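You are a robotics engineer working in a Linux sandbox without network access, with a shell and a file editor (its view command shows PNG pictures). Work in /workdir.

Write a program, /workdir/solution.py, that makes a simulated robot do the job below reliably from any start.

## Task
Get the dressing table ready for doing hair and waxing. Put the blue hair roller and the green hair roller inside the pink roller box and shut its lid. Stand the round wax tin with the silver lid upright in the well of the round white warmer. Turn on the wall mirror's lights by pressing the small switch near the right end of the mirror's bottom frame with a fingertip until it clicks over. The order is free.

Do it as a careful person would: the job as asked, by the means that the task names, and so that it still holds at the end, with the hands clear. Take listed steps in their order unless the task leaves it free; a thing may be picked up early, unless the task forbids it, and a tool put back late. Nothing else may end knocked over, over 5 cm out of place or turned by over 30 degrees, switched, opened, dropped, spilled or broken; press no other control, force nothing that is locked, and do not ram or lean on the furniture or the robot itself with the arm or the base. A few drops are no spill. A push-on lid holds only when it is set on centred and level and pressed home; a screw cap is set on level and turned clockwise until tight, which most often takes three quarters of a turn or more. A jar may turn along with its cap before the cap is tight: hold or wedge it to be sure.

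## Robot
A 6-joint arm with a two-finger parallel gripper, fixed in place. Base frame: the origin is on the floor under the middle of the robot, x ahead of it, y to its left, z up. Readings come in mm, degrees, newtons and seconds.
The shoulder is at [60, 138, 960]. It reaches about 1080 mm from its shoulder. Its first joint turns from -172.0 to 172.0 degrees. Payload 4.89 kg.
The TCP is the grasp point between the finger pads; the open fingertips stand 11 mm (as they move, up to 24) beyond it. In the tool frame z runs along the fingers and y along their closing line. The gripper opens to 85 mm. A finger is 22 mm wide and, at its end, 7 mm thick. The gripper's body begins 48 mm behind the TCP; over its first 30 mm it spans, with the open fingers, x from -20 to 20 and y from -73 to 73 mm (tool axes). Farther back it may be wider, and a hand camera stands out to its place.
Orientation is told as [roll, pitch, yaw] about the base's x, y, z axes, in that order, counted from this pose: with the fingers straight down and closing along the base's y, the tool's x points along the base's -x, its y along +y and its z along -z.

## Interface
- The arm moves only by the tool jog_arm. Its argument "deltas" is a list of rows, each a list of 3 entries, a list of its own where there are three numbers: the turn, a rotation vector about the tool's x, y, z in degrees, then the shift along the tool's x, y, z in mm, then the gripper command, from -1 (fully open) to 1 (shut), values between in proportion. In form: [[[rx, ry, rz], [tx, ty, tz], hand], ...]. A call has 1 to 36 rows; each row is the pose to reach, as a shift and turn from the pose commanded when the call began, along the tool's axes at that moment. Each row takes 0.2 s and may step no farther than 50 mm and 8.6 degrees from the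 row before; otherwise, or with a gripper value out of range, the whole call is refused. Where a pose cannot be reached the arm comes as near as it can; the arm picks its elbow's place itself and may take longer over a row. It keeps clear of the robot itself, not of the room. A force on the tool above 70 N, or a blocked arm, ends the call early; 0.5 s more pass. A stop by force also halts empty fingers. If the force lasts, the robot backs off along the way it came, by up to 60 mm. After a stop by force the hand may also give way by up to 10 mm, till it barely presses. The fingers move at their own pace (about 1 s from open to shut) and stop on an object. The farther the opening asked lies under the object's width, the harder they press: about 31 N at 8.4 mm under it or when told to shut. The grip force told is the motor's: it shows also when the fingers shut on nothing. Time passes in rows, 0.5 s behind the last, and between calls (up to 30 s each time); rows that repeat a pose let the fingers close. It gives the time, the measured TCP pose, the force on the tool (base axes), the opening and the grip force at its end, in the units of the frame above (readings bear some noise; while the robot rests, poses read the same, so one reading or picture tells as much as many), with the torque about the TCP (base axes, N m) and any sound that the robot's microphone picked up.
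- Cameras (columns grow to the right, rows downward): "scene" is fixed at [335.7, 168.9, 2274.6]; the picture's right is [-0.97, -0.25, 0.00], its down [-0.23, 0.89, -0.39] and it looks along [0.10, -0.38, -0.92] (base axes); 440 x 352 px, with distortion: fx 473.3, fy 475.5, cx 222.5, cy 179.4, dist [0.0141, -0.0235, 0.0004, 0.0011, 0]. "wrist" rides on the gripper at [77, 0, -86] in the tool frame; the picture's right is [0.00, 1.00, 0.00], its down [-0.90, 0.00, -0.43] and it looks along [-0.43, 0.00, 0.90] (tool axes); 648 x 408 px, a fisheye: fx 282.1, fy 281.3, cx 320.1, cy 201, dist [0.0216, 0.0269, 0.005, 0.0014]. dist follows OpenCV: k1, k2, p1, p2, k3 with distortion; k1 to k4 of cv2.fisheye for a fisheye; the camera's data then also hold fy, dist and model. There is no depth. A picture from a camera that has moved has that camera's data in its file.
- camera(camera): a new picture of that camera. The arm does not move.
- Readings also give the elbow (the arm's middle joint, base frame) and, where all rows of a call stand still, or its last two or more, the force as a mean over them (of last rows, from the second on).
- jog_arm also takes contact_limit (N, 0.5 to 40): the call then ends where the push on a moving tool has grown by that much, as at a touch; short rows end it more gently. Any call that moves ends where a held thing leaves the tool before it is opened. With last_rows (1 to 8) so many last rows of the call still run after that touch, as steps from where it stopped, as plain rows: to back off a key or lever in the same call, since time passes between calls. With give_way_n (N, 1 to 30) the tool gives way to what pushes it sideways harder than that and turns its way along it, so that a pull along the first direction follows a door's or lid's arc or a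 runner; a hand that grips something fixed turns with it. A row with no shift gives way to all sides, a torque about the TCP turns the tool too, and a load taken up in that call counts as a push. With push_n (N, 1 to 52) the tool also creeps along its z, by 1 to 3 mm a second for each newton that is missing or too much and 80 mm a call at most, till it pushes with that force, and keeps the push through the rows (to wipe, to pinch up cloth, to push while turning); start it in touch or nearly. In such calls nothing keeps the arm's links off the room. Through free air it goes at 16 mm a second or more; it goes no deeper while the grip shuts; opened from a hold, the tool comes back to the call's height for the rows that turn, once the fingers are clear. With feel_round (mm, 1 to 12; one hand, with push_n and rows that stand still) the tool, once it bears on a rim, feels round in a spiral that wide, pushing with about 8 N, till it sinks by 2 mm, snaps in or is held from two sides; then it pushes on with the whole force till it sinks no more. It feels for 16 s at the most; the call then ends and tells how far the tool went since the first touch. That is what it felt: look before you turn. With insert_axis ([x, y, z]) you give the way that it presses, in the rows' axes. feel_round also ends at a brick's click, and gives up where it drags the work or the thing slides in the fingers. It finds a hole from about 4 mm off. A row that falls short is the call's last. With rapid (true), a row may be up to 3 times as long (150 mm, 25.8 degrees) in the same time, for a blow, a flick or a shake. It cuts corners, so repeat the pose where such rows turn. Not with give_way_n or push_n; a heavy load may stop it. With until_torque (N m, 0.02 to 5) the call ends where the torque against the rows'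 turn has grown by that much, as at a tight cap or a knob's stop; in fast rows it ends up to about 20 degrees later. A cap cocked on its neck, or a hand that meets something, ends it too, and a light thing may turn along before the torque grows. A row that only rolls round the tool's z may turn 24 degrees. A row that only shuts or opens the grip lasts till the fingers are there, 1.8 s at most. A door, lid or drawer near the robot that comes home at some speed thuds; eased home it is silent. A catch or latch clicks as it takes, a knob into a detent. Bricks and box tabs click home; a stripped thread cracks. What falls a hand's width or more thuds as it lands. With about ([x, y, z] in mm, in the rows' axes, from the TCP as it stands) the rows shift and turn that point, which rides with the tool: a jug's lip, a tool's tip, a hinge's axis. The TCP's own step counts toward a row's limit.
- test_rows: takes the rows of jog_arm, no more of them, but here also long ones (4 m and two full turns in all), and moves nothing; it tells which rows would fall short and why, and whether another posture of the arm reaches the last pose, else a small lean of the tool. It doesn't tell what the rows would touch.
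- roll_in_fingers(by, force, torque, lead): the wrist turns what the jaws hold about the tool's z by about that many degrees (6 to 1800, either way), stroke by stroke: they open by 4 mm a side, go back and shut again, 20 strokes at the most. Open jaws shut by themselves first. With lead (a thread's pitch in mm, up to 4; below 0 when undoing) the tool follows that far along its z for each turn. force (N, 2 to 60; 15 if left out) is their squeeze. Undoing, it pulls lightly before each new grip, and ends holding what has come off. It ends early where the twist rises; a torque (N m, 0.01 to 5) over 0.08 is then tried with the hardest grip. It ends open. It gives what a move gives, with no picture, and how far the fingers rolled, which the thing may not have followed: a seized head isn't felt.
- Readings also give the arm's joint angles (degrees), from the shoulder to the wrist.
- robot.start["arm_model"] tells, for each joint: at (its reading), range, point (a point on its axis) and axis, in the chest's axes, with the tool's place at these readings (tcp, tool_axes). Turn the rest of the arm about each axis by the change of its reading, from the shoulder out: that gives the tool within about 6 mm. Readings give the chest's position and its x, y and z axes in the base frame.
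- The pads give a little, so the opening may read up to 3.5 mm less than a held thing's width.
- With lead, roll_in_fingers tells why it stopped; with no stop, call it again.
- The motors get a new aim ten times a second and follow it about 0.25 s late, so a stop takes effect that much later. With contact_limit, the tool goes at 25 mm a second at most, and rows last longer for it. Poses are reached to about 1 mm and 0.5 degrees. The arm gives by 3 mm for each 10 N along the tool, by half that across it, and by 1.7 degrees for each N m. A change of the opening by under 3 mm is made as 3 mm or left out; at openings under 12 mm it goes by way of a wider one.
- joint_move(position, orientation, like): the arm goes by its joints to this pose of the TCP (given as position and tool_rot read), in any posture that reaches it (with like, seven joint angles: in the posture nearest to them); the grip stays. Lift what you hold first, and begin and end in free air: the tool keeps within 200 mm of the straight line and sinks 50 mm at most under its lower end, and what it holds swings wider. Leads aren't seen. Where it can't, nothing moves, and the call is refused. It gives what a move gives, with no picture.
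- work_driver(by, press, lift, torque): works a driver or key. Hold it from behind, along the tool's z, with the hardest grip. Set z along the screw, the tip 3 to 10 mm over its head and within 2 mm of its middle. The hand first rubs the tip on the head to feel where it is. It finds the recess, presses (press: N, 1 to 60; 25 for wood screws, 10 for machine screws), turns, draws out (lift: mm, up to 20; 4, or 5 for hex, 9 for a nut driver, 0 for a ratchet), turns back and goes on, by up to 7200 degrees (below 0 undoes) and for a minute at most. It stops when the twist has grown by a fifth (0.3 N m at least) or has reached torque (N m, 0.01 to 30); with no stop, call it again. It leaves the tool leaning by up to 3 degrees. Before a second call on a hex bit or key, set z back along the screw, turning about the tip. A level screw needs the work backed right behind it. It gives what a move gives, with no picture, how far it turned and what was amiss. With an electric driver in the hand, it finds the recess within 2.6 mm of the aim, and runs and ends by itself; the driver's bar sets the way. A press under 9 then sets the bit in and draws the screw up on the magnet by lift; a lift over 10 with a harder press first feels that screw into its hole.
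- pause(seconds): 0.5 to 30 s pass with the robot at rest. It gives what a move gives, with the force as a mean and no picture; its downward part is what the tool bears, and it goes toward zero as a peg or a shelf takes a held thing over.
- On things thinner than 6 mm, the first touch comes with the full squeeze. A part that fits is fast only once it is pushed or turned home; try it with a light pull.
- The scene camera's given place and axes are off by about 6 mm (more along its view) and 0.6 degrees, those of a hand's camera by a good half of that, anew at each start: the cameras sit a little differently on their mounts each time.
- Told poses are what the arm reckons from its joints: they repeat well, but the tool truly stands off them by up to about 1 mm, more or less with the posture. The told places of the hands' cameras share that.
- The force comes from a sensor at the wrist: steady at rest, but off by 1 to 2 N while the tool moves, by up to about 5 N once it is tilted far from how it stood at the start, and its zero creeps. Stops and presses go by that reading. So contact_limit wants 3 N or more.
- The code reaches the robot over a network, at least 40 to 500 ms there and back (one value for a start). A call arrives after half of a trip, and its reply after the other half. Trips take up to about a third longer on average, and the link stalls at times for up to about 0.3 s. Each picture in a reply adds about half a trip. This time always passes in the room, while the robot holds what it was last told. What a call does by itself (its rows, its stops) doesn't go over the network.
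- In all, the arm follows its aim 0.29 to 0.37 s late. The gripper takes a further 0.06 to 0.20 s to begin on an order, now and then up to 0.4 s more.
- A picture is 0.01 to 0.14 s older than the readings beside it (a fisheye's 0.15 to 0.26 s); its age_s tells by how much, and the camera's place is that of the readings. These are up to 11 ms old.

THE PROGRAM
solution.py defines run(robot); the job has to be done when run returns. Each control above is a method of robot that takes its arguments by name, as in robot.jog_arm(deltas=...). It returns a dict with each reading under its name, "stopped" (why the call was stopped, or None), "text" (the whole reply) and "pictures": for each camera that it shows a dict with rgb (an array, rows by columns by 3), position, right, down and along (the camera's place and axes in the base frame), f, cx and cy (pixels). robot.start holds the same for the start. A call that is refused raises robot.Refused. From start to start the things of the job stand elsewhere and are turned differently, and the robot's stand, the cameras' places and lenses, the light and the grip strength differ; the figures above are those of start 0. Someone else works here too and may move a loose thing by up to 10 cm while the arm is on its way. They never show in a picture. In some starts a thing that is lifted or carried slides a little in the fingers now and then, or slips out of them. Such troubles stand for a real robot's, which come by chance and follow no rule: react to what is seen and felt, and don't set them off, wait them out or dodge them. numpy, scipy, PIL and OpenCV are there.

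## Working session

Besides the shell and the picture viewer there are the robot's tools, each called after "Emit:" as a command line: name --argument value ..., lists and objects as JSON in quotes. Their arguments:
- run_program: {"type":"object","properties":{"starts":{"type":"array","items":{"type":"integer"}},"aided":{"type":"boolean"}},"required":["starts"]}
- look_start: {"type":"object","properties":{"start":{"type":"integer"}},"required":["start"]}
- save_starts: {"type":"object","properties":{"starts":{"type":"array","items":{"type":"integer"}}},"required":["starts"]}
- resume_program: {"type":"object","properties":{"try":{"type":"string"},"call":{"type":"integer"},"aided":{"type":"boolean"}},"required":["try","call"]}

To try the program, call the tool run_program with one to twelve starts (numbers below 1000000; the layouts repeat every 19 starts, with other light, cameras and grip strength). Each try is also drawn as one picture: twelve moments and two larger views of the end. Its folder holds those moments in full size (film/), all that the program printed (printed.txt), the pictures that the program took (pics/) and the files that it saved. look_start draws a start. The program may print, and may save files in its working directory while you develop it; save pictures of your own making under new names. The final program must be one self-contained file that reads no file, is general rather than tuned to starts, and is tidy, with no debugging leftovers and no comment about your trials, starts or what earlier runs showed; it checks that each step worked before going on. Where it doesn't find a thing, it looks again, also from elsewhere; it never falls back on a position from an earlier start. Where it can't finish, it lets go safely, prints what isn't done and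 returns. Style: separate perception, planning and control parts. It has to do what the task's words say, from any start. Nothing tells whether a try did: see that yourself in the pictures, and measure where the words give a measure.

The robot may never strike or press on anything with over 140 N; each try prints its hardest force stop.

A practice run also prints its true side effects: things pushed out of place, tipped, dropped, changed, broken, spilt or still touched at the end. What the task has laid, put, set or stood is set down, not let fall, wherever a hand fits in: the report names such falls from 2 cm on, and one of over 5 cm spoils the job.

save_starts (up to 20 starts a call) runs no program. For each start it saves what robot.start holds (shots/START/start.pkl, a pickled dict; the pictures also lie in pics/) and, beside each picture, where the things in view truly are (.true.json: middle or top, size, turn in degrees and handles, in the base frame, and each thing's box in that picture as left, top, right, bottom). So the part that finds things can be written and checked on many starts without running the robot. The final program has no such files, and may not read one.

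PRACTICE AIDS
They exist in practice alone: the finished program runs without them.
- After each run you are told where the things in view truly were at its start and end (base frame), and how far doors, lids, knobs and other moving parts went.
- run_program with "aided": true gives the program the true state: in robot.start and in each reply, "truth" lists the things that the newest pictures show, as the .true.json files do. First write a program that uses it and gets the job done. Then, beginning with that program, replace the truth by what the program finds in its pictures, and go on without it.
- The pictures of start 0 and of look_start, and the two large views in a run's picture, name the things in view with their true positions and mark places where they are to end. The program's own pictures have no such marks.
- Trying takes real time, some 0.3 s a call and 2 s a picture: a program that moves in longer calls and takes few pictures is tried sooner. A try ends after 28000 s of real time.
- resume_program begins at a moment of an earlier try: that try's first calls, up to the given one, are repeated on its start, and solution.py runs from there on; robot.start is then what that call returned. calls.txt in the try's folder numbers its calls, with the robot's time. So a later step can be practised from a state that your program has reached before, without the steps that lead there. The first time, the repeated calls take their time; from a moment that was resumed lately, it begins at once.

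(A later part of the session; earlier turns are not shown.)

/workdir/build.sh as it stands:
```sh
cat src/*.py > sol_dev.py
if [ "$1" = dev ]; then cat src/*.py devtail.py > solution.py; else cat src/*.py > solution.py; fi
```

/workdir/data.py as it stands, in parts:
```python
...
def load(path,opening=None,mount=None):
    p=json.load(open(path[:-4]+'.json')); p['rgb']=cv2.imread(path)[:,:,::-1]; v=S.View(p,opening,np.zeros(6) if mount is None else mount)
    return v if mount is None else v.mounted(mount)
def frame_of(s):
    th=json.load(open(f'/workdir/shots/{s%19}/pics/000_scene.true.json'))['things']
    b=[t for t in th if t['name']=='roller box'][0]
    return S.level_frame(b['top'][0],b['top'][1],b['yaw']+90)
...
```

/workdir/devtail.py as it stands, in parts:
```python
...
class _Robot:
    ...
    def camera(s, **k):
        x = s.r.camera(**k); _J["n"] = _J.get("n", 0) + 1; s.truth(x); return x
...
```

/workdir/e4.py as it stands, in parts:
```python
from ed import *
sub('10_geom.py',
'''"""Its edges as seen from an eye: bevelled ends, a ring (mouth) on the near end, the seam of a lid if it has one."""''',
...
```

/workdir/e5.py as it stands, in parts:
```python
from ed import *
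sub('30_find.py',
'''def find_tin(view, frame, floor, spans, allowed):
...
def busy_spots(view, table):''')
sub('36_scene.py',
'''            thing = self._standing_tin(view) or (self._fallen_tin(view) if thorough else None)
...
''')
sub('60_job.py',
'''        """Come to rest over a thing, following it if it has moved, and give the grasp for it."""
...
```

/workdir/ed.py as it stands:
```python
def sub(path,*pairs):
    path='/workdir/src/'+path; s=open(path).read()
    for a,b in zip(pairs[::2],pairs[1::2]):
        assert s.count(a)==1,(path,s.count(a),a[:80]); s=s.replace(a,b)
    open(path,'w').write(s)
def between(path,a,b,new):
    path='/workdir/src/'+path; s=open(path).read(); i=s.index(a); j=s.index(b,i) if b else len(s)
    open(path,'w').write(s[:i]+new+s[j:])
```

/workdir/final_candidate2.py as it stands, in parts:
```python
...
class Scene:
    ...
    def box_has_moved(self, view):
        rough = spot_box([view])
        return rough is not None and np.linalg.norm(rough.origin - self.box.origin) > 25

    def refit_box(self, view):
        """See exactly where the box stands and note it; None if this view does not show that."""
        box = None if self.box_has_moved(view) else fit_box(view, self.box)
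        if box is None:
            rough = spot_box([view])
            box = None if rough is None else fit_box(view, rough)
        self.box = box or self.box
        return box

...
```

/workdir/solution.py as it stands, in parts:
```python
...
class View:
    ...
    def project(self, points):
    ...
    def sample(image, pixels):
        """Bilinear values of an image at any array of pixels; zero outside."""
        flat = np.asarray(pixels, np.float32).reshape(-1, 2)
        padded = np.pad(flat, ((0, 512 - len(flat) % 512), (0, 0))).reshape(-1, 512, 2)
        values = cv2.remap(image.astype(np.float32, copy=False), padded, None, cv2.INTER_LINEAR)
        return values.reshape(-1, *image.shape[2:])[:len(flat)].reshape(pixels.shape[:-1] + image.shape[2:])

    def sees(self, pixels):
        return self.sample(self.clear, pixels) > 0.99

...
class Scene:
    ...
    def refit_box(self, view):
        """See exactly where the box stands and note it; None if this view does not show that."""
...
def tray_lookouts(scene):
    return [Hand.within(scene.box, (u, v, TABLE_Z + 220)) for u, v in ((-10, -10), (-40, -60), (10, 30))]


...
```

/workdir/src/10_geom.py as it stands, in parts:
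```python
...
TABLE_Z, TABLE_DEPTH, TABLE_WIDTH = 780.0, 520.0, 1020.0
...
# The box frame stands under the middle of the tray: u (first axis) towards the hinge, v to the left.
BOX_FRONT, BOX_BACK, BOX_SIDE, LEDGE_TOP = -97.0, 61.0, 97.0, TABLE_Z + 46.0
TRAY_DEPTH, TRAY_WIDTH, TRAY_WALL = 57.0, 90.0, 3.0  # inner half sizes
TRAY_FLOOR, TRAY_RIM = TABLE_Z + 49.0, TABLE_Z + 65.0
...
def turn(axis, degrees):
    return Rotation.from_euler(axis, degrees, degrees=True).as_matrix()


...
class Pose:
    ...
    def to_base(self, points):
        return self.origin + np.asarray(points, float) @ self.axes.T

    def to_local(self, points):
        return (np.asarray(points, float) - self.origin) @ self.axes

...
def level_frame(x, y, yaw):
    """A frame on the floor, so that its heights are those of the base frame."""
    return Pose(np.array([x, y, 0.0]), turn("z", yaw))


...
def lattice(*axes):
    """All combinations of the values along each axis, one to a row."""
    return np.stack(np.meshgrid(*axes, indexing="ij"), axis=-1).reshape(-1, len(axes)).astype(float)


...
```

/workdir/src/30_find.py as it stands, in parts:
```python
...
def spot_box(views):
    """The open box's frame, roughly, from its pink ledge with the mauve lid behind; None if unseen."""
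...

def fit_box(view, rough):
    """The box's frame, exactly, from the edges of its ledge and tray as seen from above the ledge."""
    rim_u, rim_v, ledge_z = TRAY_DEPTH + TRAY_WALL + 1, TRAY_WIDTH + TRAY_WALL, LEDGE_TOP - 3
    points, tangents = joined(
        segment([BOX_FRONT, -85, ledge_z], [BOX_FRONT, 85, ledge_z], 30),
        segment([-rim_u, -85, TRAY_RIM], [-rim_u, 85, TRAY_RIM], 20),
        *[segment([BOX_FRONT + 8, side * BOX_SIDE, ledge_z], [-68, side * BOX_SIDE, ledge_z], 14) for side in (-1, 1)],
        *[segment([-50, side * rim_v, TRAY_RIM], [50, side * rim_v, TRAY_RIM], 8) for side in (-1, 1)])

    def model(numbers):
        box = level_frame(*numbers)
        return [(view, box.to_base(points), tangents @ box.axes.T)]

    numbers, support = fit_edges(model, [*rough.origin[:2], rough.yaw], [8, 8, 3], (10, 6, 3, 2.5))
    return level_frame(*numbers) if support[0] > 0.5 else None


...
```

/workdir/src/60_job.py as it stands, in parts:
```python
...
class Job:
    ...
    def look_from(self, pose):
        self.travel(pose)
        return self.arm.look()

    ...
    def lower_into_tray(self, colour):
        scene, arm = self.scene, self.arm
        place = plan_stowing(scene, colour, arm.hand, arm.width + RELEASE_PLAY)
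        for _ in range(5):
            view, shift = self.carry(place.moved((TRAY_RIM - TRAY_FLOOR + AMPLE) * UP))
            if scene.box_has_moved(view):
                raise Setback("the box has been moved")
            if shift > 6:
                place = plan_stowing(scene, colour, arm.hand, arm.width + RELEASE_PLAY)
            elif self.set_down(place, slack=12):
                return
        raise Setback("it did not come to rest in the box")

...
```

```bash
cd /workdir && export OMP_NUM_THREADS=1 && cp -r src src_bak022 && cat > e73.py <<'E'
from ed import *
sub('30_find.py','''def fit_box(view, rough):
    """The box's frame, exactly, from the edges of its ledge and tray as seen from above the ledge."""
''','''def align_box(view, rough):
    """The frame near a rough one in which the pink ledge best fills its outline; None if it fills none."""
    eye = rough.to_local(view.camera.origin)
    faces_in_sight = [eye[0] < BOX_FRONT, eye[1] < -BOX_SIDE, eye[1] > BOX_SIDE]
    front, right, left = np.where(faces_in_sight, TABLE_Z + 5, LEDGE_TOP - 3)
    across, along = np.linspace(-85, 85, 12), np.linspace(BOX_FRONT + 8, -70, 6)
    red, green, _ = np.moveaxis(view.rgb, 2, 0)
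    pink = np.clip((red - green) / (red + green + 0.2), 0, 0.2)

    def outline(out):
        return np.vstack([lattice([BOX_FRONT - out], across, [front]), lattice([LEDGE_BACK + out], across, [TRAY_RIM]),
                          lattice(along, [-BOX_SIDE - out], [right]), lattice(along, [BOX_SIDE + out], [left])])

    def best_shifted(box, step):
        shifts = lattice(*[step * np.arange(-6, 7)] * 2, [0])
        inner, outer = (view.project(box.to_base(outline(out) + shifts[:, None])) for out in (-step, step))
        seen = view.sees(inner) & view.sees(outer)
        fall = (view.sample(pink, inner) - view.sample(pink, outer)) * seen
        merits = fall.mean(axis=1) / np.maximum(seen.mean(axis=1), 0.6)
        return merits.max(), replace(box, origin=box.to_base(shifts[merits.argmax()]))

    for step in (4.5, 1.5):
        turned = [level_frame(*rough.origin[:2], rough.yaw + 0.6 * step * count) for count in range(-3, 4)]
        merit, rough = max((best_shifted(box, step) for box in turned), key=lambda fit: fit[0])
    return rough if merit > 0.05 else None


def fit_box(view, rough):
    """The box's frame, exactly, from the edges of its ledge and tray as seen from above the ledge; None if unseen."""
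    rough = align_box(view, rough)
    if rough is None:
        return None
''','[*rough.origin[:2], rough.yaw], [8, 8, 3], (10, 6, 3, 2.5))','[*rough.origin[:2], rough.yaw], [4, 4, 1], (3, 2.5, 2.5))')
sub('10_geom.py','BOX_FRONT, BOX_BACK, BOX_SIDE, LEDGE_TOP = -97.0, 61.0, 97.0, TABLE_Z + 46.0\n','BOX_FRONT, BOX_BACK, BOX_SIDE = -97.0, 61.0, 97.0\nLEDGE_BACK, LEDGE_TOP = -63.0, TABLE_Z + 46.0\n')
sub('60_job.py','''        scene, arm = self.scene, self.arm
        stroke, press = plan_lid_stroke''','''        scene, arm = self.scene, self.arm
        if not self.tray_known:
            scene.refit_box(self.look_from(tray_lookouts(scene)[0]))
        self.tray_known = False
        stroke, press = plan_lid_stroke''')
E
python3 e73.py && sh build.sh && awk 'length>120' solution.py; cat > t41.py <<'E'
from data import *
import pickle,time,sys
np.set_printoptions(linewidth=200,suppress=True)
items=pickle.load(open('boxviews.pkl','rb'))
rng=np.random.default_rng(1); R=[]; t=time.time()
def trial(run,p,m,kind,ds):
    F=frame_of(int(run.split('start')[1])); v=load(p,85,m)
    e=lambda b: [np.nan]*3 if b is None else [*F.to_local(b.origin)[:2],(b.yaw-F.yaw+180)%360-180]
    for d in ds:
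        a=rng.uniform(0,6.28)
        r=S.spot_box([v]) if d<0 else S.level_frame(*F.to_base([d*np.cos(a),d*np.sin(a),0])[:2],F.yaw+rng.normal(0,min(d,25)/6))
        R.append((kind,d,*e(r and S.fit_box(v,r))))
for run,k,p,m,kind in items: trial(run,p,m,int(kind=='tray'),(-1,20,45,80))
# shut lid views
for run,m in {i[0]:i[3] for i in items}.items():
    F=frame_of(int(run.split('start')[1]))
    for p in sorted(glob.glob(f'runs/{run}/pics/*_wrist.png'))[1:]:
        q=json.load(open(p[:-4]+'.json'))
        axes=np.array([q['right'],q['down'],q['along']]).T@S.turn('z',-90)@S.turn('y',S.CAMERA_TILT)
        pos=F.to_local(np.array(q['position'])-axes@S.CAMERA_PLACE)
        if abs(pos[2]-1040)<3 and abs(pos[1])<30: trial(run,p,m,2,(0,-1)); break
R=np.array(R); print(time.time()-t)
for kind in (0,1,2):
  for d in np.unique(R[R[:,0]==kind,1]):
    x=R[(R[:,0]==kind)&(R[:,1]==d),2:]; ok=~np.isnan(x[:,0]); x=x[ok]
    if len(x): print(kind,d,'none',(~ok).sum(),'ok',len(x),'wrong',(np.hypot(*x[:,:2].T)>7.5).sum(),'med',np.median(x,0).round(1),'min',x.min(0).round(1),'max',x.max(0).round(1))
    else: print(kind,d,'all none',len(ok))
E
python3 t41.py
```

```text
85.78656506538391
0 -1.0 none 0 ok 46 wrong 0 med [-1.  -0.5  0. ] min [-3.6 -6.8 -0.7] max [2.8 2.4 0.6]
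0 20.0 none 0 ok 46 wrong 0 med [-0.9 -0.5  0.1] min [-3.5 -6.9 -0.7] max [2.8 2.5 0.7]
0 45.0 none 20 ok 26 wrong 7 med [-1.3 -1.9 -0.1] min [ -3.6 -29.   -3.1] max [1.8 9.3 0.8]
0 80.0 none 36 ok 10 wrong 10 med [ -1.5 -46.6   0.1] min [ -3.  -54.2  -0.4] max [ 2.9 43.9  0.7]
1 -1.0 none 0 ok 138 wrong 0 med [-0.7 -1.8 -0.1] min [-2.6 -4.3 -0.7] max [2.1 1.7 0.5]
1 20.0 none 0 ok 138 wrong 0 med [-0.6 -1.7 -0.1] min [-2.6 -4.4 -0.7] max [2.1 2.8 0.6]
1 45.0 none 45 ok 93 wrong 49 med [-0.3  0.2 -0. ] min [ -7.4 -21.3  -3.4] max [ 5.2 31.3  4.8]
1 80.0 none 107 ok 31 wrong 31 med [-0.8 40.3  0. ] min [ -2.1 -50.7  -0.7] max [ 1.8 48.1  0.4]
2 -1.0 none 0 ok 45 wrong 0 med [-1.3 -1.3  0.1] min [-3.2 -3.5 -0.8] max [2.  1.6 0.4]
2 0.0 none 0 ok 45 wrong 0 med [-1.3 -1.3  0.1] min [-3.2 -3.5 -0.8] max [2.  2.2 0.4]
```

```bash
cd /workdir && export OMP_NUM_THREADS=1 && cat > e74.py <<'E'
from ed import *
sub('36_scene.py','''        box = None if self.box_has_moved(view) else fit_box(view, self.box)
        if box is None:
            rough = spot_box([view])
            box = None if rough is None else fit_box(view, rough)
''','''        box = fit_box(view, spot_box([view]) or self.box)
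''')
E
python3 e74.py && sh build.sh && python3 -c "import solution" && awk 'length>120' solution.py; python3 -m pyflakes solution.py 2>/dev/null; diff final_candidate2.py solution.py
```

```text
30c30,31
< BOX_FRONT, BOX_BACK, BOX_SIDE, LEDGE_TOP = -97.0, 61.0, 97.0, TABLE_Z + 46.0
---
> BOX_FRONT, BOX_BACK, BOX_SIDE = -97.0, 61.0, 97.0
> LEDGE_BACK, LEDGE_TOP = -63.0, TABLE_Z + 46.0
575a577,603
> def align_box(view, rough):
>     """The frame near a rough one in which the pink ledge best fills its outline; None if it fills none."""
>     eye = rough.to_local(view.camera.origin)
>     faces_in_sight = [eye[0] < BOX_FRONT, eye[1] < -BOX_SIDE, eye[1] > BOX_SIDE]
>     front, right, left = np.where(faces_in_sight, TABLE_Z + 5, LEDGE_TOP - 3)
>     across, along = np.linspace(-85, 85, 12), np.linspace(BOX_FRONT + 8, -70, 6)
>     red, green, _ = np.moveaxis(view.rgb, 2, 0)
>     pink = np.clip((red - green) / (red + green + 0.2), 0, 0.2)
> 
>     def outline(out):
>         return np.vstack([lattice([BOX_FRONT - out], across, [front]), lattice([LEDGE_BACK + out], across, [TRAY_RIM]),
>                           lattice(along, [-BOX_SIDE - out], [right]), lattice(along, [BOX_SIDE + out], [left])])
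> 
>     def best_shifted(box, step):
>         shifts = lattice(*[step * np.arange(-6, 7)] * 2, [0])
>         inner, outer = (view.project(box.to_base(outline(out) + shifts[:, None])) for out in (-step, step))
>         seen = view.sees(inner) & view.sees(outer)
>         fall = (view.sample(pink, inner) - view.sample(pink, outer)) * seen
>         merits = fall.mean(axis=1) / np.maximum(seen.mean(axis=1), 0.6)
>         return merits.max(), replace(box, origin=box.to_base(shifts[merits.argmax()]))
> 
>     for step in (4.5, 1.5):
>         turned = [level_frame(*rough.origin[:2], rough.yaw + 0.6 * step * count) for count in range(-3, 4)]
>         merit, rough = max((best_shifted(box, step) for box in turned), key=lambda fit: fit[0])
>     return rough if merit > 0.05 else None
> 
> 
577c605,608
<     """The box's frame, exactly, from the edges of its ledge and tray as seen from above the ledge."""
---
>     """The box's frame, exactly, from the edges of its ledge and tray as seen from above the ledge; None if unseen."""
>     rough = align_box(view, rough)
>     if rough is None:
>         return None
589c620
<     numbers, support = fit_edges(model, [*rough.origin[:2], rough.yaw], [8, 8, 3], (10, 6, 3, 2.5))
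---
>     numbers, support = fit_edges(model, [*rough.origin[:2], rough.yaw], [4, 4, 1], (3, 2.5, 2.5))
960,963c991
<         box = None if self.box_has_moved(view) else fit_box(view, self.box)
<         if box is None:
<             rough = spot_box([view])
<             box = None if rough is None else fit_box(view, rough)
---
>         box = fit_box(view, spot_box([view]) or self.box)
1600a1629,1631
>         if not self.tray_known:
>             scene.refit_box(self.look_from(tray_lookouts(scene)[0]))
>         self.tray_known = False
```

Emit:
run_program --starts '[73]'

```text
start 73: the program ran to its end; ended at 148 s after 73 calls; force stops 0; side effects: none; picture: runs/023_start73/film.png
truly, at the start (base frame, mm): hair roller middle [719.0, -39.0, 811.0], turned 117.0 degrees; roller box top [832.0, -139.0, 827.0], turned -135.0 degrees; hair roller middle [698.0, 28.0, 811.0], turned 48.0 degrees; roller box lid middle [909.0, -216.0, 903.0], turned to 100.0 degrees (shut 0.0, open 100.0); honey wax tin middle [594.0, -85.0, 816.0], turned -135.0 degrees; wax warmer well top [693.0, -297.0, 815.0], turned -135.0 degrees
truly, at the end (base frame, mm): hair roller middle [834.0, -102.0, 860.0], turned 117.0 degrees; roller box top [832.0, -139.0, 827.0], turned -135.0 degrees; hair roller middle [779.0, -157.0, 860.0], turned 48.0 degrees; roller box lid middle [831.0, -137.0, 882.0], turned to -0.0 degrees (shut 0.0, open 100.0); honey wax tin middle [692.0, -295.0, 851.0], turned -180.0 degrees; honey wax tin lid middle [692.0, -295.0, 883.0], turned -180.0 degrees; roller box switch middle [717.0, -105.0, 805.0], turned to 0.0 degrees (shut 0.0, open 40.0); wax warmer dial middle [634.0, -239.0, 820.0], turned to 0.0 degrees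 (shut 0.0, open 180.0); hair roller middle [849.0, -155.0, 860.0], turned -135.0 degrees; press-on nail stand middle [488.0, -163.0, 789.0], turned -55.0 degrees; hot roller box middle [820.0, -127.0, 812.0], turned -135.0 degrees; hair roller middle [891.0, -113.0, 860.0], turned -135.0 degrees; wax warmer middle [693.0, -297.0, 822.0], turned -135.0 degrees; curling clamp middle [475.0, -326.0, 822.0], turned to -0.0 degrees (shut 0.0, open 18.0); hot roller box cord middle [929.0, -212.0, 835.0]; curling iron middle [479.0, -330.0, 797.0], turned -135.0 degrees
truly, parts that move: roller box lid turns from 0 (shut) to 100 (open) degrees: 100 at the start, -0 to 100 on the way, -0 at the end; wax warmer dial turns from 0 (shut) to 180 (open) degrees: 0 at the start, 0 to 0 on the way, 0 at the end; curling clamp turns from 0 (shut) to 18 (open) degrees: -0 at the start, -0 to -0 on the way, -0 at the end; roller box switch turns from 0 (shut) to 40 (open) degrees: 0 at the start, 0 to 0 on the way, 0 at the end; wide dresser drawer slides from 0 (shut) to 336 (open) mm: 0 at the start, 0 to 0 on the way, 0 at the end; curling iron key slides from 0 (shut) to 3 (open) mm: -0 at the start, -0 to -0 on the way, -0 at the end; mirror light switch turns from 0 (shut) to 40 (open) degrees: -0 at the start, -0 to 39.9 on the way, 39.9 at the end; nail lamp key slides from 0 (shut) to 3 (open) mm: -0 at the start, -0 to -0 on the way, -0 at the end
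All done.
```

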